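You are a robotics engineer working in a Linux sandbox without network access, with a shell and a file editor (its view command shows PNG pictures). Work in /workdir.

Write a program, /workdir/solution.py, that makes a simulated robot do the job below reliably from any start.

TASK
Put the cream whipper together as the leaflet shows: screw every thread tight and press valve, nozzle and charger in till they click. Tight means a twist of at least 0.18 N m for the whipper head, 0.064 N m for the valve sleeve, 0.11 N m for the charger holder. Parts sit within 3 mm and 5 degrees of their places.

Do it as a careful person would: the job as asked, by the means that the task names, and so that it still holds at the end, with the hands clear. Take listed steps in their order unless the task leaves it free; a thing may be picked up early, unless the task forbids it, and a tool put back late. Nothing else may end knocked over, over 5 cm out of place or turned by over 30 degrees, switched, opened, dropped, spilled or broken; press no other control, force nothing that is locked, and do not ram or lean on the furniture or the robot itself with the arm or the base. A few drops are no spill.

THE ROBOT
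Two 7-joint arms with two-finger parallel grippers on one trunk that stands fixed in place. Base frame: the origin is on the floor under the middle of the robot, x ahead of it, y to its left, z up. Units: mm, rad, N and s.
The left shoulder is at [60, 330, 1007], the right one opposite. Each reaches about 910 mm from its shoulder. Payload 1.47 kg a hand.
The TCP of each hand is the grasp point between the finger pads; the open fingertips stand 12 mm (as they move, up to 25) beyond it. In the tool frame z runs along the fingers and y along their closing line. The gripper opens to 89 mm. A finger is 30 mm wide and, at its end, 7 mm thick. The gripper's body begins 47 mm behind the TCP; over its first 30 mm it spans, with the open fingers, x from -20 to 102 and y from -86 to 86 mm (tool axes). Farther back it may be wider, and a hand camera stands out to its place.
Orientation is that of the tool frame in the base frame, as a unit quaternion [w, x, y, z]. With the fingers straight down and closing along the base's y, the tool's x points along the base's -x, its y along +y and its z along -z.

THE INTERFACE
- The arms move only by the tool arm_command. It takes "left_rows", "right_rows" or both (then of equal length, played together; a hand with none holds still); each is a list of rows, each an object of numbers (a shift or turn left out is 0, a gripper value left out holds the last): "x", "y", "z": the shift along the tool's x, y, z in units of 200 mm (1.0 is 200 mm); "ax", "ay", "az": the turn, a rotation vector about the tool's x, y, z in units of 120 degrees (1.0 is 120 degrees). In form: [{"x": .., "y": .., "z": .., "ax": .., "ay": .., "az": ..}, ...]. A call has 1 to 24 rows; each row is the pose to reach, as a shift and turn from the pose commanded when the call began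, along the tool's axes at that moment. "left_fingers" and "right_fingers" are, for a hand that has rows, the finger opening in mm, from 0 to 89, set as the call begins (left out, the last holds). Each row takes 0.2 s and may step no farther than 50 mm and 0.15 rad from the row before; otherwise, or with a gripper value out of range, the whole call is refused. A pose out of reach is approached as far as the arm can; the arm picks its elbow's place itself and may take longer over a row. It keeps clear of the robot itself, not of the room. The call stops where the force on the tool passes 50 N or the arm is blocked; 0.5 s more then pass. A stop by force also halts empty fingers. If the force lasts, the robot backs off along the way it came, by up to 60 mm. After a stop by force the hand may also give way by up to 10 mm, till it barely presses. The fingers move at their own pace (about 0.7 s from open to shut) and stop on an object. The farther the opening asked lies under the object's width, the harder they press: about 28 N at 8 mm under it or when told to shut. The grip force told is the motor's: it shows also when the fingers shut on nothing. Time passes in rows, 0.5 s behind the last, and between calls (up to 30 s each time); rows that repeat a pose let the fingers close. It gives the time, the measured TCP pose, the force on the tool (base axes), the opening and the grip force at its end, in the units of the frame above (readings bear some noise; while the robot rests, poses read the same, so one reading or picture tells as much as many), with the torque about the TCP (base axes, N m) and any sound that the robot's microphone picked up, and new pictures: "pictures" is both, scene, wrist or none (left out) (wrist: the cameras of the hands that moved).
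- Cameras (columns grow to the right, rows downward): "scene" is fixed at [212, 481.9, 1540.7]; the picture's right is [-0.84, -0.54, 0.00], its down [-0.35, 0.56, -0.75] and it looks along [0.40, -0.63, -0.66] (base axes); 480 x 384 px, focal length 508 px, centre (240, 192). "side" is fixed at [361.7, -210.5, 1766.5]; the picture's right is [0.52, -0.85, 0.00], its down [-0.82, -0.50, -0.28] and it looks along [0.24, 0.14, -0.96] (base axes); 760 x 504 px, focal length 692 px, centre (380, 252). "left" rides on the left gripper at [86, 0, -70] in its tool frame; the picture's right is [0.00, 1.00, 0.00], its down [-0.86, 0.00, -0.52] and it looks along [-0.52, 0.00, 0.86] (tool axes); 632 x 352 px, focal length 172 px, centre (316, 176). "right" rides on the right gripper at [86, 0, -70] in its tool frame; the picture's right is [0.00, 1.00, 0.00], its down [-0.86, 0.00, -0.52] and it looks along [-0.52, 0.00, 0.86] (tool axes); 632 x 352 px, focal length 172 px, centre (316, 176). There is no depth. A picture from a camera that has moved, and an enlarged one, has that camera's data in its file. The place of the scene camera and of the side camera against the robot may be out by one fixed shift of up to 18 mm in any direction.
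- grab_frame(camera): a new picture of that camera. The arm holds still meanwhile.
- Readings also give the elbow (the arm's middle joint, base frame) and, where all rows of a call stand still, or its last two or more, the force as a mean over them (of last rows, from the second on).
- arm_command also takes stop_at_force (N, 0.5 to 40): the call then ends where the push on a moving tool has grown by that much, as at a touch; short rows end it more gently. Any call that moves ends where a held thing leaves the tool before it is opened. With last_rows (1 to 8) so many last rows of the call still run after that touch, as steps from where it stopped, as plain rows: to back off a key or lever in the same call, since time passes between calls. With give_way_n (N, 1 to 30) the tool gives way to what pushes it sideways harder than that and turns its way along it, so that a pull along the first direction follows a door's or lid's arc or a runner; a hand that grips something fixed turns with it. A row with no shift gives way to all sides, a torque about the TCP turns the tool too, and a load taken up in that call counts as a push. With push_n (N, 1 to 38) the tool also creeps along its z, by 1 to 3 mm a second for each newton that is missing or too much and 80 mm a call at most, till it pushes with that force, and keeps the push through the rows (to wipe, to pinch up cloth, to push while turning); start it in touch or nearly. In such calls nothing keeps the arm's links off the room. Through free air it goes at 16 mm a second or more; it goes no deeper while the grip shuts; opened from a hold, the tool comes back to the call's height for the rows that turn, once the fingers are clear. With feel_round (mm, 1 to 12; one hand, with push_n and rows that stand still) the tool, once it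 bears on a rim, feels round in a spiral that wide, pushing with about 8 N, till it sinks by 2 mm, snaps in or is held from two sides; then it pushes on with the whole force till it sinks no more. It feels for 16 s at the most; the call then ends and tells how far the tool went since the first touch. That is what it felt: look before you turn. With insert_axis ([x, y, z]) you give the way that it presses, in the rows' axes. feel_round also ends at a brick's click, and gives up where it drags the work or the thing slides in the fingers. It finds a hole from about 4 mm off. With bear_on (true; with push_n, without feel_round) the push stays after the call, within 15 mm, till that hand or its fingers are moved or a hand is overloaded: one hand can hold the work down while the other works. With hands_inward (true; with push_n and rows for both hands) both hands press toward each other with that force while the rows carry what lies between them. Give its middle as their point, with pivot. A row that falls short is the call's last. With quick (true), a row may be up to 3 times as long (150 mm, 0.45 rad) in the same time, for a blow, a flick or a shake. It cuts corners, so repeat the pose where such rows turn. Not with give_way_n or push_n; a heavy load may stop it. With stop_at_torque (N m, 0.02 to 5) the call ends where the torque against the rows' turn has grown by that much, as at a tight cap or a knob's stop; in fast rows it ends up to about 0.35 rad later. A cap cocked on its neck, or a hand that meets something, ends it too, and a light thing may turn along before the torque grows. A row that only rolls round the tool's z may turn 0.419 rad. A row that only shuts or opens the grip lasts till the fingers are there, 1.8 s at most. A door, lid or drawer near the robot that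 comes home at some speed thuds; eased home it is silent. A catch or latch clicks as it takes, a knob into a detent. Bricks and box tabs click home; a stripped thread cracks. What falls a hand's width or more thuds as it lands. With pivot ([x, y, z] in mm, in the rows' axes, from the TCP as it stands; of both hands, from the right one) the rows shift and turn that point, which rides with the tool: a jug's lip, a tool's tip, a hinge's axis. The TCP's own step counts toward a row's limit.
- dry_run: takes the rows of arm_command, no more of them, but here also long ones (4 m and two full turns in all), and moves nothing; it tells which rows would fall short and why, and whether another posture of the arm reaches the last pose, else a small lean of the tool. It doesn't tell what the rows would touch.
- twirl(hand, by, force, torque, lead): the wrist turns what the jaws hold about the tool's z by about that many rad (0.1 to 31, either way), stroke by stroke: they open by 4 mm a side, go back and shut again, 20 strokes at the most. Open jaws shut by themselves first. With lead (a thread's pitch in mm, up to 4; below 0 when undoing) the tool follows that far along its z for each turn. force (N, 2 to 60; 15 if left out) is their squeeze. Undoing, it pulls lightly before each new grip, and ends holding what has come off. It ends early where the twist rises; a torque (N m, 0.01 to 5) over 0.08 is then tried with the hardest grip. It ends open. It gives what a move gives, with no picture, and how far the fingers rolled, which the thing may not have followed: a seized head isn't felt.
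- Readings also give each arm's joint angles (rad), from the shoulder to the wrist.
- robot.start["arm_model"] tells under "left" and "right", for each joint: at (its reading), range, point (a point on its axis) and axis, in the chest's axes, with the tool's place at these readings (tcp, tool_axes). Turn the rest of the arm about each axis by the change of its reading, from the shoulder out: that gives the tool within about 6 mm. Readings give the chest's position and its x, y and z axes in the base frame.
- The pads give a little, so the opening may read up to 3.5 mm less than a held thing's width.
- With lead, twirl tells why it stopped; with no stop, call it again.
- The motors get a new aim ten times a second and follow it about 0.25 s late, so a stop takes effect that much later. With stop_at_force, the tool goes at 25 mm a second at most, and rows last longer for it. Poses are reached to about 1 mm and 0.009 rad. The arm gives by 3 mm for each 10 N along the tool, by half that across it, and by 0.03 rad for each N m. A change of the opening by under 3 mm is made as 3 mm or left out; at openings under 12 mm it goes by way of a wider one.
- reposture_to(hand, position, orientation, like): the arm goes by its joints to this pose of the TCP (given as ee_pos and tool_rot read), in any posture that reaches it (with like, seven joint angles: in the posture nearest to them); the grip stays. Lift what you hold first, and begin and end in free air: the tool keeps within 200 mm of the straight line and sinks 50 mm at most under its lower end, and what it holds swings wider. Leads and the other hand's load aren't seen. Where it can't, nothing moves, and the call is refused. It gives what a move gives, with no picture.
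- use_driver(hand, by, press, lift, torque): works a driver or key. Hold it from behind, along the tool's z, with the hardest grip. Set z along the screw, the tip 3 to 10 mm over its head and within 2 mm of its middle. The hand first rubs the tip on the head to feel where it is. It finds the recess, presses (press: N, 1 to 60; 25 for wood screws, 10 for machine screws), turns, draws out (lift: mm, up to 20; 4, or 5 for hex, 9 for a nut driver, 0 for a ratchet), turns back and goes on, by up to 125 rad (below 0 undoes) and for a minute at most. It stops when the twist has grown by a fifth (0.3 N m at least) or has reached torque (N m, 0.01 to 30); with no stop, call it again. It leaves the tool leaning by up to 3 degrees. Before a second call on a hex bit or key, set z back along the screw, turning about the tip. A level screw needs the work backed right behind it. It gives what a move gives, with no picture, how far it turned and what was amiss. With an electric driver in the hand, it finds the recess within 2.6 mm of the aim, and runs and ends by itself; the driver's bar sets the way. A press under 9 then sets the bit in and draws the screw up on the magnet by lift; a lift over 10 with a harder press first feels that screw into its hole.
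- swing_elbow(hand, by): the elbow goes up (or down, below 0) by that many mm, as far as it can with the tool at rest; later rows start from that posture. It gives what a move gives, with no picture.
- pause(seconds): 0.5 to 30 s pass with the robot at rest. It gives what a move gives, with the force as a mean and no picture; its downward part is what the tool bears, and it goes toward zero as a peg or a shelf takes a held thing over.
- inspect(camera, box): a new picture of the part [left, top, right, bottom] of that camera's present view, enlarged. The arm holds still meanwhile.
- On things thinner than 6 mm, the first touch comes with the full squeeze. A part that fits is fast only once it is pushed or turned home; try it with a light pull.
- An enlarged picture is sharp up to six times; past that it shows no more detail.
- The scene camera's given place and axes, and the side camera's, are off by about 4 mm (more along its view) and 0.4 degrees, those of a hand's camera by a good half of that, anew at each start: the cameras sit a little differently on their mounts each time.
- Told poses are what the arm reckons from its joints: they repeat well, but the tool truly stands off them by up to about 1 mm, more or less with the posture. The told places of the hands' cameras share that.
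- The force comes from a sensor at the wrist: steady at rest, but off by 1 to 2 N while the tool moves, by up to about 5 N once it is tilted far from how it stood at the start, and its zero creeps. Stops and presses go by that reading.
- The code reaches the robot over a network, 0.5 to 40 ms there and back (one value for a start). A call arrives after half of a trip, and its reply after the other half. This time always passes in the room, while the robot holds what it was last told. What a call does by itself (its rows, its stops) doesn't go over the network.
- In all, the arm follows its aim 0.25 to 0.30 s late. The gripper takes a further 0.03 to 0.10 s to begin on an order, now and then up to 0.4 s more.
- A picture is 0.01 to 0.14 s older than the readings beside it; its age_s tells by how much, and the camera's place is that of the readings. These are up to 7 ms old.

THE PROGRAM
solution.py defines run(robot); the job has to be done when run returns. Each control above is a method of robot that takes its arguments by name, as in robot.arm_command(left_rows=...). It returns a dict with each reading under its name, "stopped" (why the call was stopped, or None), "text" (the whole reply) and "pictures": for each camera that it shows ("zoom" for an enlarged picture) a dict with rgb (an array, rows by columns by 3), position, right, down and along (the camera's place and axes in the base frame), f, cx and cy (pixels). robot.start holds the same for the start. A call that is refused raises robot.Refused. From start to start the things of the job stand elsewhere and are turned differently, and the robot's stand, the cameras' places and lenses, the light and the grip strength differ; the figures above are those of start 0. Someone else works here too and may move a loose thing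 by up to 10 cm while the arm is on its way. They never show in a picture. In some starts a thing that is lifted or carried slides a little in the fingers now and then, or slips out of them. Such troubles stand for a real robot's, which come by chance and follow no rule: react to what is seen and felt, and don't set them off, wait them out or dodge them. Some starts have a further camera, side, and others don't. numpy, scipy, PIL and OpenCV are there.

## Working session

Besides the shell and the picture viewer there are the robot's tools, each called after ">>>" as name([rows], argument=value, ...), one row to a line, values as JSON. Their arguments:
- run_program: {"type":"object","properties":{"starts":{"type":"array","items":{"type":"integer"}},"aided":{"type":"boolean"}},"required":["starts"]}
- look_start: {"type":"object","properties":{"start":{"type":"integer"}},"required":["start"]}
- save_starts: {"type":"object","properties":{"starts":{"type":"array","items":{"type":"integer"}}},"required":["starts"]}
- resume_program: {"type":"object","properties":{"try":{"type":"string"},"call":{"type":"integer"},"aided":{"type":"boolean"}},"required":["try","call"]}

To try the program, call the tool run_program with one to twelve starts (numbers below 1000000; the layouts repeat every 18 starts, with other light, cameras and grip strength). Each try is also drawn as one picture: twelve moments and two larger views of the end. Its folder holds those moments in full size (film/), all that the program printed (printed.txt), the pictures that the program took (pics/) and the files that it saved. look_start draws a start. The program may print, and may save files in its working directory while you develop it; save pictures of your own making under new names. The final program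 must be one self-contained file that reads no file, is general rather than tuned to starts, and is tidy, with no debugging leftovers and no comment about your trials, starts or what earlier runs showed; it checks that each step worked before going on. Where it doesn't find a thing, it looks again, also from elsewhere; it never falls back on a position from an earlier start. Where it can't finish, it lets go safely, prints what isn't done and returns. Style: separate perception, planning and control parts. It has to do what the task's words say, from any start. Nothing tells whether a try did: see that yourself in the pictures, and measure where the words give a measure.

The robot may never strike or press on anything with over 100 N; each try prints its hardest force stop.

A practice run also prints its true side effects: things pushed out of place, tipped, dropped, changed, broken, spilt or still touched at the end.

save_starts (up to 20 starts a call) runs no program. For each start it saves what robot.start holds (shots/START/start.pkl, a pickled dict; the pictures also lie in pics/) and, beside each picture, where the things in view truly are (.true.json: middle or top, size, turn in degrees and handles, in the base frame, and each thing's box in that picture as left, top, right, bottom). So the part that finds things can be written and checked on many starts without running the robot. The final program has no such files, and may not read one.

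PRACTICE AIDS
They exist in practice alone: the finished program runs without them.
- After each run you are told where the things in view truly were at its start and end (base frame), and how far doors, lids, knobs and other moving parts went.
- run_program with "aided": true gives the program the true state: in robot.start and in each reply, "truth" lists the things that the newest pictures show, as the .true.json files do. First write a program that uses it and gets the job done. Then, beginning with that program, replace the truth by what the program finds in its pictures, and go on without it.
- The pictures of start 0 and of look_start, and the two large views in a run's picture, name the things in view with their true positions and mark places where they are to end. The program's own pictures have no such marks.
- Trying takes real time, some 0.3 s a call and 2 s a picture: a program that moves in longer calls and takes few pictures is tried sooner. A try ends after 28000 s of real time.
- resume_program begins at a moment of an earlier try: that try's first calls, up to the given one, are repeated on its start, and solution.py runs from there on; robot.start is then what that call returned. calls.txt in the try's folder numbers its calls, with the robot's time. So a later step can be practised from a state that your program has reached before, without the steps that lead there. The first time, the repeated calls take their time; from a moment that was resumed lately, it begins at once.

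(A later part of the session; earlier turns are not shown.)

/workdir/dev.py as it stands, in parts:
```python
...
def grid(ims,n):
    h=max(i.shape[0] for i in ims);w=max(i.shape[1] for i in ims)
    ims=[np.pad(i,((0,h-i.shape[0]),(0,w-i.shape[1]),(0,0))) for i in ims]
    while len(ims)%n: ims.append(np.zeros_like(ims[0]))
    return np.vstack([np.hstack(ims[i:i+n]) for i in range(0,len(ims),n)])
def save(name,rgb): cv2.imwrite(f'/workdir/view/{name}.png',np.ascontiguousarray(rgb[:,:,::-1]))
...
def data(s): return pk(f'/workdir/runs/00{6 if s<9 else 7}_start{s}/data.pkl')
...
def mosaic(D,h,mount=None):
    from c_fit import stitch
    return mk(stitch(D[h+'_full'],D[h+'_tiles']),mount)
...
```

View /workdir/view/a.png

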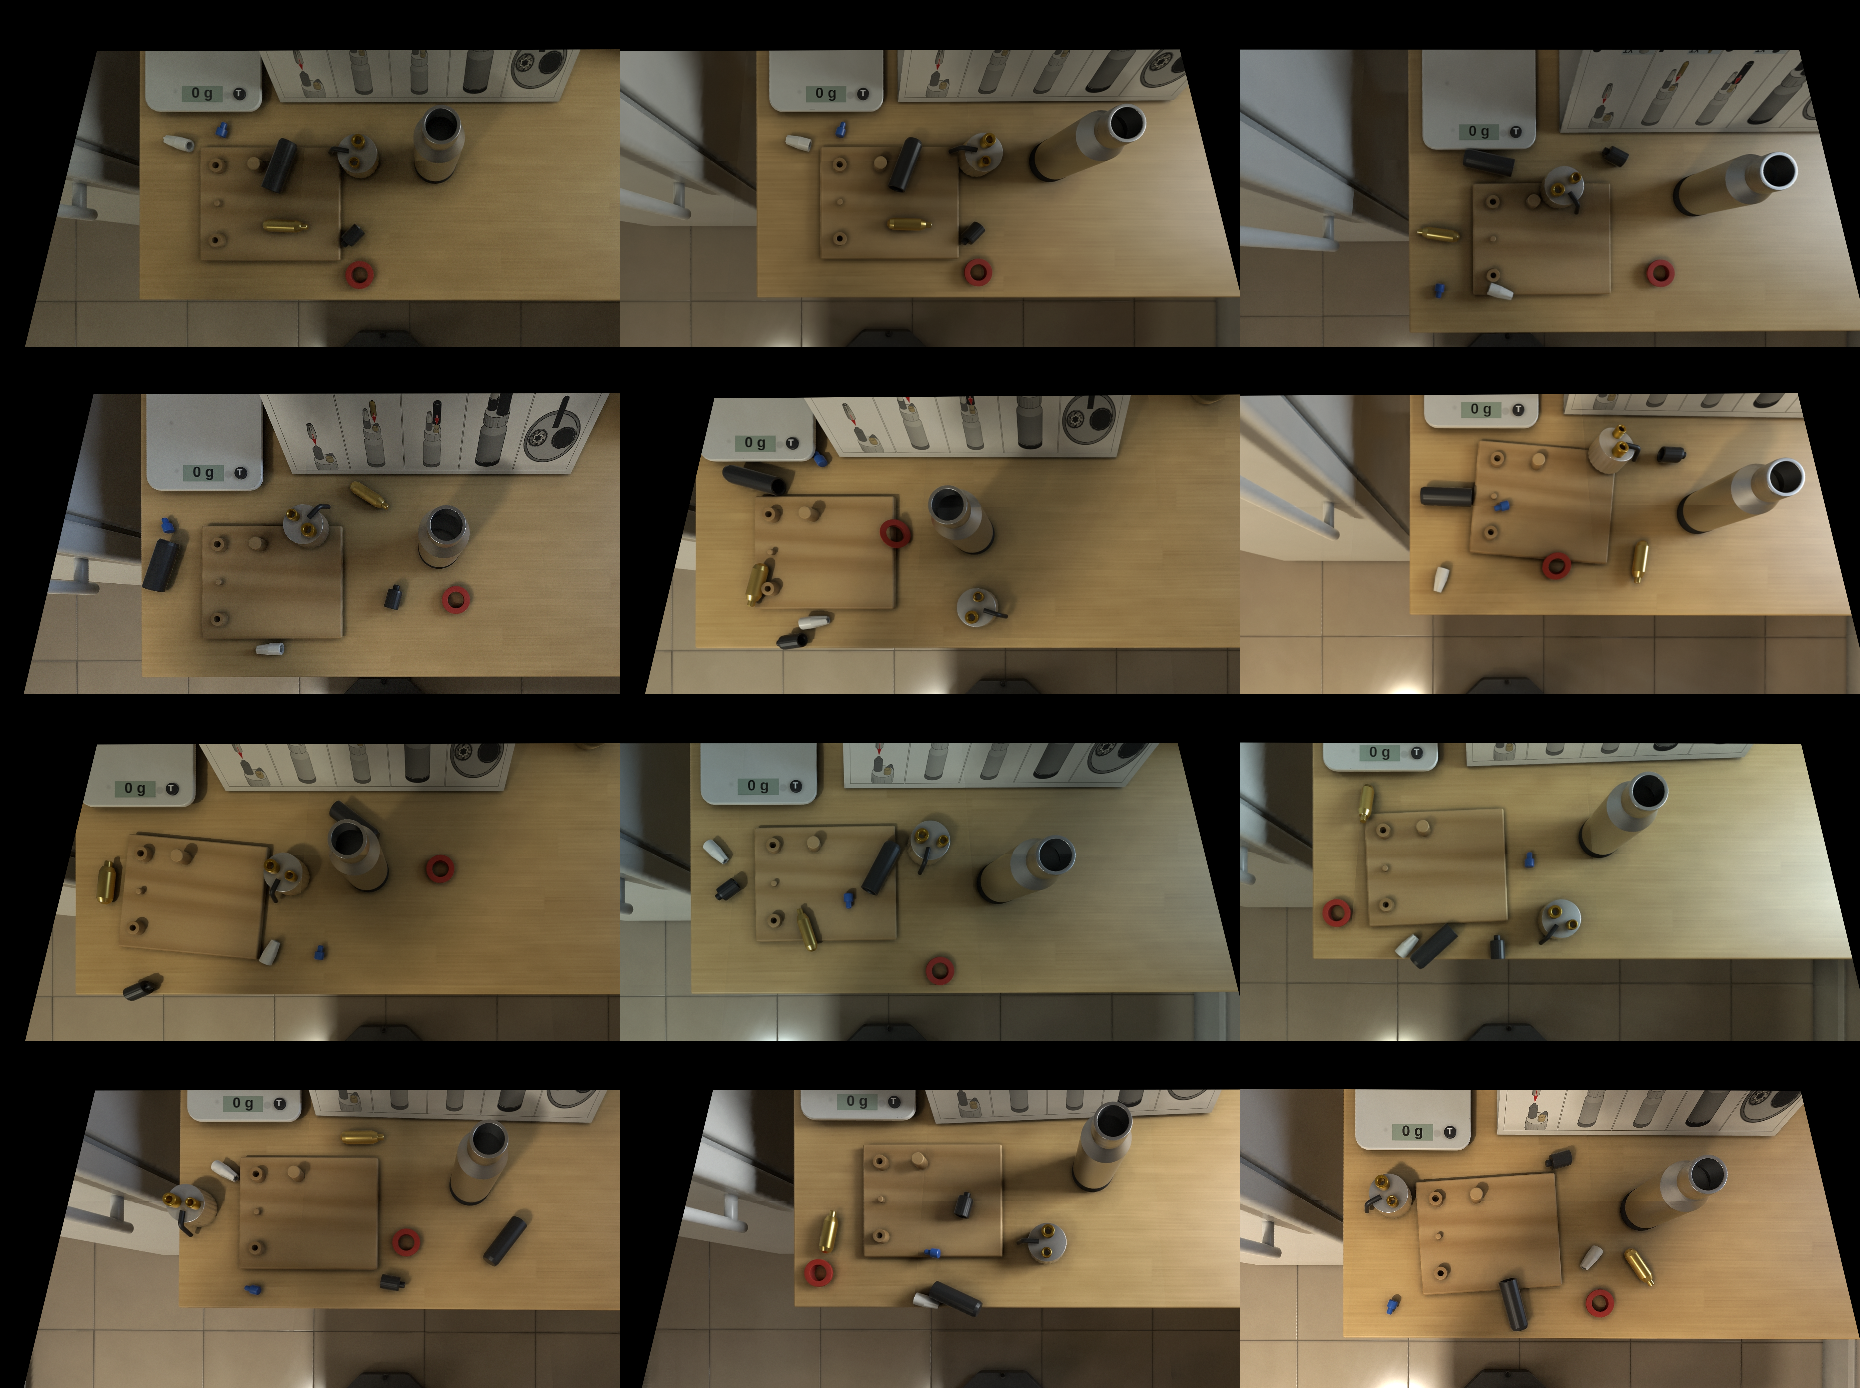

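```bash
cd /workdir; ls; wc -l src/*.py *.py
```

```text
__pycache__
base0.py
cal.pkl
collect1.py
dev.py
k0.py
k1.py
k2.py
k3.py
pics
runs
shots
solution.py
src
start0
view
   88 src/a_geometry.py
  104 src/b_shapes.py
   84 src/c_fit.py
   60 src/e_kinematics.py
   48 base0.py
   42 collect1.py
   52 dev.py
   13 k0.py
   20 k1.py
   42 k2.py
   40 k3.py
   42 solution.py
  635 total
```

```bash
cd /workdir; cat src/a_geometry.py src/b_shapes.py src/c_fit.py src/e_kinematics.py
```

```text
import numpy as np
import cv2
from scipy import ndimage
from scipy.optimize import least_squares
from scipy.spatial.transform import Rotation

UP = np.array([0.0, 0.0, 1.0])


def unit(v):
    v = np.asarray(v, float)
    return v / np.maximum(np.linalg.norm(v, axis=-1, keepdims=True), 1e-12)


def turn(vector):
    """Rotation matrix of a rotation vector."""
    return cv2.Rodrigues(np.asarray(vector, float))[0]


def turn_vector(matrix):
    return Rotation.from_matrix(matrix).as_rotvec()


def rot_y(angle):
    return turn([0.0, angle, 0.0])


def rot_z(angle):
    return turn([0.0, 0.0, angle])


def heading(angle):
    return np.array([np.cos(angle), np.sin(angle), 0.0])


def azimuth(v):
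    return float(np.arctan2(v[1], v[0]))


def wrap(angle):
    return (angle + np.pi) % (2 * np.pi) - np.pi


def angle_between(a, b):
    return float(np.arccos(np.clip(unit(a) @ unit(b), -1.0, 1.0)))


def align(a, b):
    """The smallest rotation that takes direction a to direction b."""
    axis = np.cross(unit(a), unit(b))
    if np.linalg.norm(axis) < 1e-9:
        axis = np.cross(a, np.eye(3)[np.argmin(np.abs(a))])
    return turn(unit(axis) * angle_between(a, b))


class Pose:
    """A rigid frame: origin p and axes R (columns)."""

    def __init__(self, p, R=None):
        self.p = np.array(p, float)
        self.R = np.eye(3) if R is None else np.array(R, float)

    def __mul__(self, other):
        return Pose(self.p + self.R @ other.p, self.R @ other.R)

    def __call__(self, points):
        return np.asarray(points, float) @ self.R.T + self.p

    def local(self, points):
        return (np.asarray(points, float) - self.p) @ self.R

    def inverse(self):
        return Pose(-self.R.T @ self.p, self.R.T)

    def shifted(self, shift):
        return Pose(self.p + shift, self.R)

    def turned(self, R, about):
        return Pose(about + R @ (self.p - about), R @ self.R)

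    @property
    def z(self):
        return self.R[:, 2]


def tool_axes(bearing, lean=0.0, roll=0.0):
    """Fingers down with the camera toward the bearing, then raised toward it by lean."""
    return rot_z(bearing) @ rot_y(-lean) @ np.diag([1.0, -1.0, -1.0]) @ rot_z(roll)
from a_geometry import *
# ---8<---
class Solid:
    """A body of revolution given by (height, radius) rings, placed in its part's frame."""

    def __init__(self, rings, origin=(0, 0, 0), axis=UP, creases=()):
        self.heights, self.radii = np.array(rings, float).T
        self.frame = Pose(origin, align(UP, np.asarray(axis, float)))
        self.creases = creases

    def distance(self, points):
        """Distance of points (part frame) from the surface, negative inside."""
        q = self.frame.local(points)
        radial = np.hypot(q[..., 0], q[..., 1]) - np.interp(q[..., 2], self.heights, self.radii)
        axial = np.maximum(self.heights[0] - q[..., 2], q[..., 2] - self.heights[-1])
        outside = np.hypot(np.maximum(radial, 0), np.maximum(axial, 0))
        return outside + np.minimum(np.maximum(radial, axial), 0)

    def edge_candidates(self, eye, spacing):
        """Points, tangents and outward directions of all curves that may show as an edge."""
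        eye = self.frame.local(eye)
        rows = []
        rings = [(h, r, 0) for h, r in zip(self.heights, self.radii)] + [(h, r, 1) for h, r in self.creases]
        for height, radius, is_crease in rings:
            angle = np.linspace(0, 2 * np.pi, max(10, int(2 * np.pi * radius / spacing)), endpoint=False)
            c, s, o = np.cos(angle), np.sin(angle), 0 * angle
            rows.append(np.stack([radius * c, radius * s, o + height, -s, c, o, c, s, o, o + is_crease], 1))
        for h0, h1, r0, r1 in zip(self.heights, self.heights[1:], self.radii, self.radii[1:]):
            cosine = (r0 + (r1 - r0) / (h1 - h0) * (eye[2] - h0)) / max(np.hypot(eye[0], eye[1]), 1e-6)
            if h1 - h0 < 0.9 * spacing or abs(cosine) >= 1:
                continue
            count = max(1, int((h1 - h0) / spacing))
            share = (np.arange(count) + 0.5) / count
            for sign in (1, -1):
                out = heading(azimuth(eye) + sign * np.arccos(cosine))
                a, b = r0 * out + h0 * UP, r1 * out + h1 * UP
                rest = np.tile(np.r_[unit(b - a), out, 0], (count, 1))
                rows.append(np.hstack([a + share[:, None] * (b - a), rest]))
        rows = np.vstack(rows)
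        R = self.frame.R
        return self.frame(rows[:, :3]), rows[:, 3:6] @ R.T, rows[:, 6:9] @ R.T, rows[:, 9] > 0


def rod(start, end, radius):
    span = np.subtract(end, start)
    return Solid([(0, radius), (np.linalg.norm(span), radius)], start, unit(span))


class Shape:
    """A part: its z axis points up when it sits on the whipper, its origin is at its lower end."""

    STEPS = np.geomspace(0.4, 90.0, 22)

    def __init__(self, name, colour, solids, round_=True):
        self.name, self.colour, self.solids, self.round = name, colour, solids, round_
        self.length = float(solids[0].heights[-1])
        self.radius = float(solids[0].radii.max())
        self.middle = 0.5 * self.length * UP

    def distance(self, points):
        return np.min([solid.distance(points) for solid in self.solids], axis=0)

    def hides(self, points, eye, sign=1.0):
        """Which points (part frame) have the part between them and the eye (or behind, sign -1)."""
        rays = points[:, None] + sign * self.STEPS[:, None] * unit(eye - points)[:, None]
        return self.distance(rays).min(axis=1) < -0.06

    def outline(self, pose, eye, spacing):
        """The visible edges from an eye point: points, tangents, outward directions, crease flags."""
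        eye = pose.local(eye)
        found = []
        for solid in self.solids:
            points, tangents, outward, crease = solid.edge_candidates(eye, spacing)
            behind = points[:, None] - self.STEPS[:, None] * unit(eye - points)[:, None]
            beyond = solid.distance(behind)
            on_outline = beyond.min(axis=1) > -0.06
            keep = (crease | on_outline) & ~self.hides(points, eye)
            normal = np.cross(tangents, unit(eye - points))
            probe = solid.distance(points + 0.3 * unit(normal)) - solid.distance(points - 0.3 * unit(normal))
            side = np.where(crease | (np.abs(probe) < 0.02), np.sum(normal * outward, 1), probe)
            outward = unit(normal) * np.where(side < 0, -1.0, 1.0)[:, None]
            found.append((points[keep], tangents[keep], outward[keep], crease[keep]))
        points, tangents, outward, crease = (np.concatenate(column) for column in zip(*found))
        return pose(points), tangents @ pose.R.T, outward @ pose.R.T, crease


VALVE_BOSS = np.array([-16.0, 0.0, 40.0])
CHARGER_BOSS = np.array([15.0, 0.0, 40.0])

BOTTLE = Shape('bottle', 'steel', [Solid([(0, 31), (100, 30.7), (118, 21), (135, 21)],
                                         creases=[(135, 17), (10, 31), (100, 30.7), (135, 21)])])
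SEAL = Shape('seal', 'red', [Solid([(0, 16.3), (7, 16.5), (7.01, 21), (10, 21)], creases=[(10, 12.5)])])
HEAD = Shape('head', 'steel', [
    Solid([(0, 28), (28, 27.7)], creases=[(28, 27.7)]),
    Solid([(-12, 7), (-0.8, 7), (0, 6.3)], VALVE_BOSS),
    Solid([(-12, 9), (-0.8, 9), (0, 8.3)], CHARGER_BOSS),
    rod((0, 12, 31), (0, 33, 33), 3.2),
    rod((0, 35, 30), (0, 45, 10), 3.2)], round_=False)
VALVE = Shape('valve', 'blue', [Solid([(0, 3), (1.3, 4), (10, 4), (10.01, 6.8), (21, 6.8), (22, 6)])])
SLEEVE = Shape('sleeve', 'black', [Solid([(0, 11), (25, 11), (28, 10.3), (28.01, 5), (35, 5), (36, 4.2)])])
NOZZLE = Shape('nozzle', 'white', [Solid([(0, 9), (16, 9), (36, 5.8)])])
CHARGER = Shape('charger', 'gold', [Solid([(0, 3.6), (0.7, 4.25), (8, 4.25), (8.01, 6), (16, 9), (56, 9),
                                           (62, 7), (65, 2.5)])])
HOLDER = Shape('holder', 'black', [Solid([(0, 13.3), (70, 13.3), (75, 11)])])
from b_shapes import *
# ---8<---
CAMERA_MOUNT = Pose([85.5, 0.0, -69.45], rot_y(-np.radians(31.12)) @ rot_z(np.pi / 2))
FRAME_SIZE = np.array([632.0, 352.0])


def finger_tip(opening):
    """How far the fingertips stand beyond the TCP; their links swing them forward as they shut."""
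    return 25.0 - 52.3 + np.sqrt(52.3 ** 2 - (opening / 2 - 10.0) ** 2)


class View:
    """A picture from a hand camera, with the tool's pose and the opening at that moment."""

    def __init__(self, picture, tcp, opening, mount):
        axes = np.stack([picture[key] for key in ('right', 'down', 'along')], 1)
        self.tool = Pose(tcp, Rotation.from_matrix(axes).as_matrix() @ CAMERA_MOUNT.R.T)
        self.opening = opening
        self.camera = self.tool * mount
        self.f = float(picture['f'])
        self.centre = np.array([picture['cx'], picture['cy']], float) - 0.5
        self.rgb = np.asarray(picture['rgb'])
        self.log = np.log(cv2.GaussianBlur(self.rgb.astype(np.float32), (0, 0), 0.9) + 6.0)
        self.maps = {}

    def project(self, points):
        q = self.camera.local(points)
        return self.centre + self.f * q[..., :2] / np.maximum(q[..., 2:], 1.0)

    def on_level(self, pixels, height):
        q = (np.asarray(pixels, float) - self.centre) / self.f
        rays = np.concatenate([q, np.ones_like(q[..., :1])], -1) @ self.camera.R.T
        return self.camera.p + rays * (height - self.camera.p[2]) / rays[..., 2:]

    def scale(self, point):
        """Pixels per millimetre at a point."""
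        return self.f / max(self.camera.local(point)[2], 1.0)

    def contains(self, pixels, border=3):
        height, width = self.rgb.shape[:2]
        u, v = pixels[..., 0], pixels[..., 1]
        return (u > border) & (u < width - 1 - border) & (v > border) & (v < height - 1 - border)

    def behind_hand(self, points, margin=0.8):
        """Which points the camera's own fingers and gripper hide."""
        eye, q = self.tool.local(self.camera.p), self.tool.local(points)
        q, half, tip = q - eye, self.opening / 2, finger_tip(self.opening)
        hidden = np.zeros(q.shape[:-1], bool)
        boxes = [((-15, half, tip - 42), (15, half + 6.5, tip)), ((-8, half, tip - 45), (8, half + 12.5, tip - 9)),
                 ((-16, half - 4, tip - 80), (16, half + 44, tip - 40)), ((-40, -1, -160), (21, 55, -46))]
        for low, high in boxes:
            for side in ([1, 1, 1], [1, -1, 1]):
                with np.errstate(divide='ignore', invalid='ignore'):
                    a = ((np.array(low) - margin) * side - eye) / q
                    b = ((np.array(high) + margin) * side - eye) / q
                enter, leave = np.minimum(a, b).max(-1), np.maximum(a, b).min(-1)
                hidden |= (enter < leave) & (enter > 0) & (enter < 1)
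        return hidden


def sample(image, pixels):
    grid = np.asarray(pixels, np.float32).reshape(len(pixels), -1, 2)
    values = cv2.remap(image, grid, None, cv2.INTER_LINEAR, borderMode=cv2.BORDER_REPLICATE)
    return values.reshape(np.shape(pixels)[:-1] + image.shape[2:])


def stitch(whole, tiles):
    """Join enlarged tiles into one picture, evening out their exposures against the whole frame."""
    corners = np.array([[-tile['cx'], -tile['cy']] for tile in tiles])
    origin = corners.min(0)
    height, width = tiles[0]['rgb'].shape[:2]
    places = np.round(corners - origin).astype(int)
    rgb = np.zeros((places[:, 1].max() + height, places[:, 0].max() + width, 3), np.float32)
    filled = np.zeros(rgb.shape[:2], bool)
    for tile, (u, v) in zip(tiles, places):
        k = whole['f'] / tile['f']
        left, top = whole['cx'] - k * tile['cx'], whole['cy'] - k * tile['cy']
        same = cv2.getRectSubPix(whole['rgb'], (int(k * width), int(k * height)),
                                 (left + k * width / 2 - 0.5, top + k * height / 2 - 0.5))
        gain = same.mean((0, 1)) / np.maximum(tile['rgb'].mean((0, 1)), 1.0)
        rgb[v:v + height, u:u + width] = tile['rgb'] * gain
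        filled[v:v + height, u:u + width] = True
    rgb[~filled] = cv2.dilate(rgb, np.ones((5, 5)))[~filled]
    return dict(tiles[0], rgb=np.clip(rgb, 0, 255).astype(np.uint8), cx=-origin[0], cy=-origin[1])
from a_geometry import *
# ---8<---
class Kinematics:
    """One arm's geometry, taken from the robot's arm model."""

    def __init__(self, model, chest):
        self.limits = np.array(model['range'])
        frame, points, axes = Pose(chest.p, chest.R), [], []
        for point, axis, reading in zip(np.array(model['point']), unit(model['axis']), model['at']):
            points.append(frame(point))
            axes.append(frame.R @ axis)
            frame = frame * Pose([0, 0, 0]).turned(turn(-reading * axis), point)
        self.points, self.axes = np.array(points), np.array(axes)
        self.tool = frame * Pose(model['tcp'], np.array(model['tool_axes']).T)
        self.signs = np.sign(self.axes.sum(axis=1))
        self.shoulder = self.points[1]
        self.upper = (self.points[3] - self.points[1])[[0, 2]]
        self.fore = (self.points[5] - self.points[3])[[0, 2]]
        self.offset, _, self.length = (self.tool.p - self.points[5]) * [-1, 1, 1]

    def forward(self, joints):
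        """The tool's pose and the places of the seven joints."""
        frame, points = Pose([0, 0, 0]), []
        for point, axis, angle in zip(self.points, self.axes, joints):
            points.append(frame(point))
            frame = frame * Pose([0, 0, 0]).turned(turn(angle * axis), point)
        return frame * self.tool, np.array(points)

    def _chain(self, pose, spin):
        """Joints for given angles of the last joint, with the elbow straight above the arm."""
        across = np.outer(np.cos(spin), -pose.R[:, 0]) + np.outer(np.sin(spin), pose.R[:, 1])
        wrist = pose.p - self.length * pose.z + self.offset * across - self.shoulder
        a, b = np.linalg.norm(self.upper), np.linalg.norm(self.fore)
        span = np.linalg.norm(wrist, axis=1)
        slope = np.arctan2(np.hypot(wrist[:, 0], wrist[:, 1]), wrist[:, 2])
        rise = np.arccos(np.clip((a * a + span ** 2 - b * b) / (2 * a * span), -1, 1))
        drop = np.arccos(np.clip((b * b + span ** 2 - a * a) / (2 * b * span), -1, 1))
        q1 = np.arctan2(wrist[:, 1], wrist[:, 0])
        q2 = slope - rise - np.arctan2(*self.upper)
        pitch = slope + drop - np.arctan2(*self.fore)
        along = np.stack([np.sin(pitch) * np.cos(q1), np.sin(pitch) * np.sin(q1), np.cos(pitch)], 1)
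        side = np.stack([-np.sin(q1), np.cos(q1), 0 * q1], 1)
        hinge = np.cross(pose.z, across)
        q5 = np.arctan2(-np.sum(hinge * np.cross(side, along), 1), np.sum(hinge * side, 1))
        q6 = np.arctan2(-np.sum(along * across, 1), along @ pose.z)
        joints = np.stack([q1, q2, 0 * q1, pitch - q2, q5, q6, wrap(spin)], 1) * self.signs
        return joints, np.sum(hinge * along, 1), a + b - span

    def inverse(self, pose, slack=4.0, margin=0.04):
        """The unflipped elbow-up posture that reaches the pose, or None."""
        spin = np.linspace(-np.pi, np.pi, 49)
        _, miss, _ = self._chain(pose, spin)
        i = np.flatnonzero(miss[:-1] * miss[1:] <= 0)
        if not len(i):
            return None
        roots = spin[i] + (spin[1] - spin[0]) * miss[i] / (miss[i] - miss[i + 1] + 1e-12)
        joints, _, spare = self._chain(pose, roots)
        good = (spare > slack) & (joints[:, 5] > 0.25) & (np.abs(joints[:, 4]) < 2.4)
        good &= np.all((joints > self.limits[:, 0] + margin) & (joints < self.limits[:, 1] - margin), 1)
        return joints[good][np.argmin(np.abs(joints[good, 4]))] if good.any() else None
```

```bash
cd /workdir; cat dev.py base0.py collect1.py k2.py k3.py
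```

```text
import pickle,json,glob,numpy as np,cv2
def load(s): return pickle.load(open(f'/workdir/shots/{s}/start.pkl','rb'))
def truth(s):
    T={}
    for f in glob.glob(f'/workdir/shots/{s}/pics/*.true.json'):
        for t in json.load(open(f))['things']: T[t['name']]=t
    return T
def proj(p,X):
    d=np.asarray(X,float)-np.asarray(p['position'])
    z=d@np.asarray(p['along'])
    return np.stack([p['cx']+p['f']*(d@np.asarray(p['right']))/z,p['cy']+p['f']*(d@np.asarray(p['down']))/z],-1)
def ortho(p,z=780,xr=(350,1000),yr=(-500,600),res=2):
    xs=np.arange(xr[1],xr[0],-res);ys=np.arange(yr[1],yr[0],-res)
    X=np.stack(np.broadcast_arrays(xs[:,None],ys[None],z),-1)
    uv=proj(p,X).astype(np.float32)-0.5
    return cv2.remap(p['rgb'],uv[...,0],uv[...,1],cv2.INTER_LINEAR)
def grid(ims,n):
    h=max(i.shape[0] for i in ims);w=max(i.shape[1] for i in ims)
    ims=[np.pad(i,((0,h-i.shape[0]),(0,w-i.shape[1]),(0,0))) for i in ims]
    while len(ims)%n: ims.append(np.zeros_like(ims[0]))
    return np.vstack([np.hstack(ims[i:i+n]) for i in range(0,len(ims),n)])
def save(name,rgb): cv2.imwrite(f'/workdir/view/{name}.png',np.ascontiguousarray(rgb[:,:,::-1]))
def pic(path):
    p=json.load(open(path.replace('.png','.json')))
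    p={k:(np.array(v) if isinstance(v,list) else v) for k,v in p.items()}
    p['rgb']=cv2.imread(path)[:,:,::-1].copy();return p
def plane(p,o,ex,ey,xr,yr,res,step=10,lab=True):
    xs=np.arange(xr[0],xr[1],res);ys=np.arange(yr[0],yr[1],res)
    X=np.asarray(o,float)+xs[None,:,None]*np.asarray(ex)+ys[:,None,None]*np.asarray(ey)
    uv=proj(p,X).astype(np.float32)-0.5
    im=cv2.remap(p['rgb'],uv[...,0],uv[...,1],cv2.INTER_CUBIC)
    im=(255*(im/255.)**0.6).astype(np.uint8);ov=im.copy()
    for x in np.arange(np.ceil(xr[0]/step)*step,xr[1],step):
        u=int(round((x-xr[0])/res));cv2.line(ov,(u,0),(u,im.shape[0]),(0,255,255),1)
        if lab:cv2.putText(im,'%g'%x,(u+1,10),0,0.33,(255,255,0),1)
    for y in np.arange(np.ceil(yr[0]/step)*step,yr[1],step):
        v=int(round((y-yr[0])/res));cv2.line(ov,(0,v),(im.shape[1],v),(0,255,255),1)
        if lab:cv2.putText(im,'%g'%y,(0,v-1),0,0.33,(255,255,0),1)
    return cv2.addWeighted(im,0.75,ov,0.25,0)
def pk(f): return pickle.load(open(f,'rb'))
def data(s): return pk(f'/workdir/runs/00{6 if s<9 else 7}_start{s}/data.pkl')
def mk(p,mount=None):
    from c_fit import View,CAMERA_MOUNT
    return View(p,p['tcp'][0],p.get('w',88.8),mount or CAMERA_MOUNT)
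def mosaic(D,h,mount=None):
    from c_fit import stitch
    return mk(stitch(D[h+'_full'],D[h+'_tiles']),mount)
def top(v,z=790,xr=(380,900),yr=(-450,480),res=1.0):
    xs=np.arange(xr[1],xr[0],-res);ys=np.arange(yr[1],yr[0],-res)
    X=np.stack(np.broadcast_arrays(xs[:,None],ys[None],z),-1)
    return cv2.remap(v.rgb,v.project(X).astype(np.float32),None,cv2.INTER_LINEAR)
import sys; sys.path.insert(0,'/workdir/src'); np.set_printoptions(precision=2,suppress=True)
import numpy as np, cv2, pickle, time
from scipy.spatial.transform import Rotation as Rot
def q2R(q): return Rot.from_quat([q[1],q[2],q[3],q[0]]).as_matrix()
def R2q(R):
    q=Rot.from_matrix(R).as_quat(); return [float(q[3]),float(q[0]),float(q[1]),float(q[2])]
def rv(v): return Rot.from_rotvec(v).as_matrix()
def Rz(a): return rv([0,0,a])
def Ry(a): return rv([0,a,0])
DOWN=np.diag([-1.,1,-1])
class B:
    def __init__(s,robot):
        s.robot=robot; s.r=dict(robot.start); s.n=0
    def call(s,name,**k):
        t=time.time()
        r=getattr(s.robot,name)(**k); s.r.update(r); s.last=r; s.dt=time.time()-t
        return r
    def pose(s,h): return np.array(s.r[h+'_ee_pos'],float),q2R(s.r[h+'_tool_rot'])
    def rows(s,h,p,R,step=45,ast=0.14,nmin=1):
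        p0,R0=s.pose(h)
        d=R0.T@(np.asarray(p,float)-p0); w=Rot.from_matrix(R0.T@R).as_rotvec()
        n=max(nmin,int(np.ceil(max(np.linalg.norm(d)/step,np.linalg.norm(w)/ast))))
        return [dict(zip(['x','y','z','ax','ay','az'],map(float,np.r_[d*i/n/200,w*i/n/np.radians(120)]))) for i in range(1,n+1)]
    def move(s,h,p,R=None,f=None,step=45,ast=0.14,hold=0,**k):
        if R is None: R=s.pose(h)[1]
        while True:
            rows=s.rows(h,p,R,step,ast); rows+=[rows[-1]]*hold
            a={h+'_rows':rows[:24]}
            if f is not None: a[h+'_fingers']=f
            r=s.call('arm_command',**a,**k)
            if len(rows)<=24 or r['stopped']: 
                if r['stopped']: print('STOP',r['stopped'])
                return r
    def grip(s,h,f): return s.call('arm_command',**{h+'_rows':[{}],h+'_fingers':f})
    def proj(s,p,X):
        d=np.asarray(X,float)-p['position']; z=d@p['along']
        return np.stack([p['cx']+p['f']*(d@p['right'])/z,p['cy']+p['f']*(d@p['down'])/z],-1)
    def cam(s,h):
        if h in('side','scene'): return s.robot.start['pictures'][h] if h in s.robot.start.get('pictures',{}) else s.call('grab_frame',camera=h)['pictures'][h]
        p,R=s.pose(h)
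        return dict(position=p+R@[86,0,-70],right=R@[0,1,0],down=R@[-0.857,0,-0.515],along=R@[-0.515,0,0.857],f=172.2,cx=316,cy=176,rgb=np.zeros((352,632,3)))
    def zoom(s,h,X,z,name):
        c=s.cam(h); H,W=c['rgb'].shape[:2]; u,v=s.proj(c,X)
        w,hh=W/z/2,H/z/2; u=np.clip(u,w,W-w); v=np.clip(v,hh,H-hh)
        p=s.call('inspect',camera=h,box=[float(u-w),float(v-hh),float(u+w),float(v+hh)])['pictures']['zoom']
        p=dict(p,tcp=s.pose(h) if h in('left','right') else None)
        pickle.dump(p,open(name+'.pkl','wb')); cv2.imwrite(name+'.png',p['rgb'][:,:,::-1]); return p
    def show(s,h,tag=''):
        r=s.r; print(tag,'t',r['t'],r[h+'_ee_pos'],'F',r[h+'_force'],'T',r[h+'_ft_torque'],'w',r[h+'_grip_width'],r[h+'_grip_force'],'dt %.1f'%s.dt, '|',r['stopped'])
import sys; sys.path[:0]=['/workdir','/workdir/src']
from base0 import B,R2q,pickle,time
from e_kinematics import *
np.set_printoptions(precision=3,suppress=True)
def run(robot):
    b=B(robot); s=robot.start
    K={h:Kinematics(s['arm_model'][h],Pose(s['chest position'],np.array(s['chest axes']).T)) for h in('left','right')}
    def go(h,p,R):
        q=K[h].inverse(Pose(p,R))
        if q is None: print('no ik',h,p); return None
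        try: return b.call('reposture_to',hand=h,position=[float(v) for v in p],orientation=R2q(R),like=[float(v) for v in q])
        except robot.Refused as e: print('refused',e)
    D={}
    def shot(h,box):
        r=b.call('inspect',camera=h,box=[float(v) for v in box]); p=r['pictures']['zoom']; p['tcp']=b.pose(h); p['w']=b.r[h+'_grip_width']; 
        for t in r.get('truth',[]): T[t['name'].split()[-1]]=t
        return p
    def at(h,X,z):
        u,v=b.proj(b.cam(h),X); w,hh=316/z,176/z; u=np.clip(u,w,632-w); v=np.clip(v,hh,352-hh); return shot(h,[u-w,v-hh,u+w,v+hh])
    T={}
    go('left',[380,260,1155],tool_axes(0,0.35))
    go('right',[455,-150,1155],tool_axes(0,0.35))
    go('left',[455,130,1155],tool_axes(0,0.35))
    for h in('right','left'):
        z=4.4;w,hh=632/z,352/z
        D[h+'_full']=shot(h,[0,0,632,352])
        D[h+'_tiles']=[shot(h,[316+(i-1.5)*w,j*hh,316+(i-.5)*w,(j+1)*hh]) for j in range(3) for i in range(3)]
        D[h+'_fingers']=[]
        for f in (89,30):
            b.grip(h,f); p,R=b.pose(h)
            D[h+'_fingers']+=[at(h,p+R@[0,sg*f/2,5 if f==89 else 15],4) for sg in ((1,-1) if f==89 else (0,))]
        b.grip(h,89)
    D['truth']=dict(T)
    for h,o in(('right','left'),('left','right')):
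        go(o,[330,K[o].shoulder[1],1120],tool_axes(0,0.2))
        n=min(['seal','valve','nozzle'],key=lambda n:np.linalg.norm(np.array(T[n]['centre'])-K[h].shoulder) if n in T else 1e9)
        X=np.array(T[n]['centre']); az=azimuth(X-K[h].shoulder); D[h+'_cal']=[];D[h+'_target']=n
        for bearing,lean,roll,off,dist in [(0,0.4,0,0.4,270),(1.5,0,0,0.4,270),(-1.5,0,0,0.4,270),(-2.6,0,0,0.4,270),(2.6,0,0,0.4,270),(0,0.9,0,0.3,300),(0,0.3,0,0.1,420),(0,0.6,1.2,0.3,300)]:
            R=tool_axes(az+bearing,lean,roll); ray=R@[-np.sin(off),0,np.cos(off)]
            p=X-ray*dist-R@[86,0,-70]
            if go(h,p,R): D[h+'_cal'].append(at(h,X,6))
    pickle.dump(D,open('data.pkl','wb'))
import sys; sys.path.insert(0,'src')
from c_fit import *
from dev import *
np.set_printoptions(precision=2,suppress=True)
def edges(view,shape,pose,reach,spacing=1.0):
    P,T,O,C=shape.outline(pose,view.camera.p,spacing)
    uv=view.project(P); ok=view.sees(uv); P,T,O,uv=P[ok],T[ok],O[ok],uv[ok]
    t=unit(view.project(P+0.1*T)-uv); n=np.stack([t[:,1],-t[:,0]],1); n*=np.sign(np.sum(n*(view.project(P+0.1*O)-uv),1))[:,None]
    s=np.arange(-reach-1,reach+2)
    prof=np.mean([view.sample(view.log,uv[:,None]+s[None,:,None]*n[:,None]+k*t[:,None]) for k in(-2,0,2)],0)
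    g=np.linalg.norm(prof[:,2:]-prof[:,:-2],axis=2); sc=g*np.exp(-0.5*(s[1:-1]/reach*1.3)**2)
    i=np.clip(sc.argmax(1),1,g.shape[1]-2);r=np.arange(len(i));a,b,c=g[r,i-1],g[r,i],g[r,i+1]
    off=s[1:-1][i]+np.clip(0.5*(a-c)/np.minimum(a-2*b+c,-1e-6),-0.5,0.5)
    return P,n,uv+off[:,None]*n,b
def draw(view,shape,pose):
    im=(255*(view.rgb/255.)**0.7).astype(np.uint8)
    for u in view.project(shape.outline(pose,view.camera.p,1.2)[0]): cv2.circle(im,tuple(np.round(u*16).astype(int)),10,(0,255,0),-1,cv2.LINE_AA,4)
    return im
def fit(views,shape,pose,reaches=(20,14,8,5,4,3,3),free=False):
    sh=np.zeros((len(views),2))
    for reach in reaches:
        E=[edges(v,shape,pose,reach) for v in views]; c=pose(shape.middle)
        def res(x):
            M=Pose([0,0,0]).turned(turn(x[3:6]/50),c).shifted(x[:3]);out=[]
            for k,(v,(P,n,q,g)) in enumerate(zip(views,E)):
                out.append(np.sum(n*(v.project(M(P))+x[6+2*k:8+2*k]-q),1)*np.minimum(g/0.1,1))
            return np.concatenate(out+[x[:6]*0.05,x[6:]*(0.3 if free else 30)])
        r=least_squares(res,np.zeros(6+2*len(views)),loss='cauchy',f_scale=max(0.5,reach/6));x=r.x
        pose=Pose([0,0,0]).turned(turn(x[3:6]/50),c).shifted(x[:3])*pose
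        for k,v in enumerate(views): v.centre=v.centre+x[6+2*k:8+2*k]; sh[k]+=x[6+2*k:8+2*k]
    return pose,np.median(np.abs(r.fun)),sh
if __name__=='__main__':
    D='runs/004_start3/';T=truth(3);ims=[]
    for sh,full,az in [(CHARGER,'cream charger',139),(NOZZLE,'star nozzle',82),(SLEEVE,'valve sleeve',-110),(VALVE,'blue valve',217),(HOLDER,'charger holder',143),(SEAL,'red seal',None),(HEAD,'whipper head',None),(BOTTLE,'whipper bottle',None)]:
        V=[View(pk(D+f'{sh.name}{k}.pkl')) for k in ((0,1,2) if sh not in(HEAD,BOTTLE) else (0,1,3) if sh is HEAD else (1,2,3))]
        R=np.eye(3) if az is None else align(UP,heading(np.radians(az)))
        c=np.array(T[full]['centre'])
        pose=Pose(c-R@sh.middle,R) if sh is not HEAD else Pose([673,-138,780],rot_z(np.radians(89)))
        pose,e,s=fit(V,sh,pose,(30,25,20,14,8,5,4,3,3),True)
        print(sh.name,pose(sh.middle)-c,pose.z,round(e,2),s.ravel())
        ims+=[draw(v,sh,pose)[:,66:566] for v in V]
    save('a',grid([ims[i] for i in (0,1,3,5,6,7,9,11,13,15,16,18,19,20,23)],3))
from k2 import *
# multi-view calibration on the target part
def calib(pics,shape,X):
    best=None
    # colour centroid start
    uv=[]
    for p in pics:
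        L=np.log(cv2.GaussianBlur(p['rgb'].astype(np.float32),(0,0),2)+8); c=L-L.mean(2,keepdims=True); c-=np.median(c.reshape(-1,3),0)
        m=(c[...,0]-c[...,1]>0.45) if shape is SEAL else (c[...,2]-c[...,0]>1.0)
        ys,xs=np.nonzero(m); uv.append([(xs.min()+xs.max())/2,(ys.min()+ys.max())/2])
    V=[View(p) for p in pics]
    def setm(x):
        for v in V: v.camera=v.told*Pose(x[:3],turn(x[3:6]/200))
    def r0(x):
        setm(x); return np.r_[np.concatenate([v.project(X+x[6:9])-u for v,u in zip(V,uv)])/3,x[:3]/2.5,x[3:6]/1,x[6:9]/5]
    x=least_squares(r0,np.zeros(9)).x; m=x[:6]; c0=X+x[6:9]
    for a in ([UP] if shape is SEAL else [heading(t) for t in np.arange(0,6.28,0.785)]):
        R=align(UP,a); pose=Pose(c0-R@shape.middle-(3*UP if shape is SEAL else 0),R); mm=m.copy()
        for reach in (14,10,6,4,3,3):
            setm(mm);E=[edges(v,shape,pose,reach) for v in V]; c=pose(shape.middle)
            def res(x):
                setm(x[6:12]);M=Pose([0,0,0]).turned(turn(x[3:6]/50),c).shifted(x[:3]);out=[]
                for k,(v,(P,n,q,g)) in enumerate(zip(V,E)):
                    out.append(np.sum(n*(v.project(M(P))+x[12+2*k:14+2*k]-q),1)*np.minimum(g/0.1,1))
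                return np.concatenate(out+[x[:6]*0.05,x[6:9]/2.5,x[9:12]/1.,x[12:]/1.])
            r=least_squares(res,np.r_[np.zeros(6),mm,np.zeros(2*len(V))],loss='soft_l1',f_scale=max(1,reach/6),max_nfev=8);x=r.x;mm=x[6:12]
            pose=Pose([0,0,0]).turned(turn(x[3:6]/50),c).shifted(x[:3])*pose
        e=np.mean(np.minimum(np.abs(r.fun),2))
        if best is None or e<best[0]: best=(e,mm,pose,x[12:])
    return best
if __name__=='__main__':
  out={}
  for s in range(18):
    D=data(s)
    for h in('right','left'):
        if D[h+'_target']!='seal': continue
        X=np.array(D['truth']['seal']['centre'])
        e,m,pose,sh=calib(D[h+'_cal'],SEAL,X); out[s,h]=m
        print(s,h,round(e,2),m,'dX',pose(SEAL.middle)-X,'view shifts px',np.abs(sh).mean().round(2),np.abs(sh).max().round(1))
  pickle.dump(out,open('cal.pkl','wb'))
```

```bash
cd /workdir; cat > t0.py <<'E'
from dev import *
from c_fit import *
D=data(3)
v=mosaic(D,'right'); save('a',v.rgb); print(v.rgb.shape,v.f)
ims=[p['rgb'] for s in (3,5,8) for p in data(s)['right_fingers']]
save('b',grid(ims,3))
print(D['truth'])
E
python t0.py
```

```text
(1056, 1896, 3) 757.4
{'bottle': {'name': 'whipper bottle', 'centre': [711.0, -235.0, 847.0], 'size': [62.0, 62.0, 135.0], 'yaw': -111.0, 'tilt': 0, 'foot_top_z': [780.0, 915.0]}, 'seal': {'name': 'red seal', 'centre': [662.0, -58.0, 795.0], 'size': [42.0, 42.0, 10.0], 'yaw': 132.0, 'tilt': 0, 'foot_top_z': [790.0, 800.0]}, 'head': {'name': 'whipper head', 'centre': [664.0, -138.0, 800.0], 'size': [57.0, 75.0, 40.0], 'yaw': 89.0, 'tilt': 0, 'foot_top_z': [780.0, 820.0]}, 'valve': {'name': 'blue valve', 'centre': [511.0, 136.0, 787.0], 'size': [14.0, 14.0, 22.0], 'yaw': 127.0, 'tilt': 90, 'foot_top_z': [779.0, 795.0]}, 'sleeve': {'name': 'valve sleeve', 'centre':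 [618.0, 160.0, 791.0], 'size': [22.0, 22.0, 36.0], 'yaw': -20.0, 'tilt': 90, 'foot_top_z': [778.0, 804.0]}, 'nozzle': {'name': 'star nozzle', 'centre': [531.0, 66.0, 788.0], 'size': [18.0, 18.0, 36.0], 'yaw': -8.0, 'tilt': 90, 'foot_top_z': [777.0, 800.0]}, 'charger': {'name': 'cream charger', 'centre': [671.0, 179.0, 789.0], 'size': [18.0, 18.0, 65.0], 'yaw': -131.0, 'tilt': 90, 'foot_top_z': [778.0, 799.0]}, 'holder': {'name': 'charger holder', 'centre': [556.0, -113.0, 794.0], 'size': [27.0, 27.0, 75.0], 'yaw': -127.0, 'tilt': 90, 'foot_top_z': [775.0, 813.0]}, 'board': {'name': 'whipper parts board', 'centre': [645.0, 27.0, 794.0], 'size': [210.0, 170.0, 28.0], 'yaw': -89.0, 'tilt': 0, 'foot_top_z': [780.0, 808.0]}}
```

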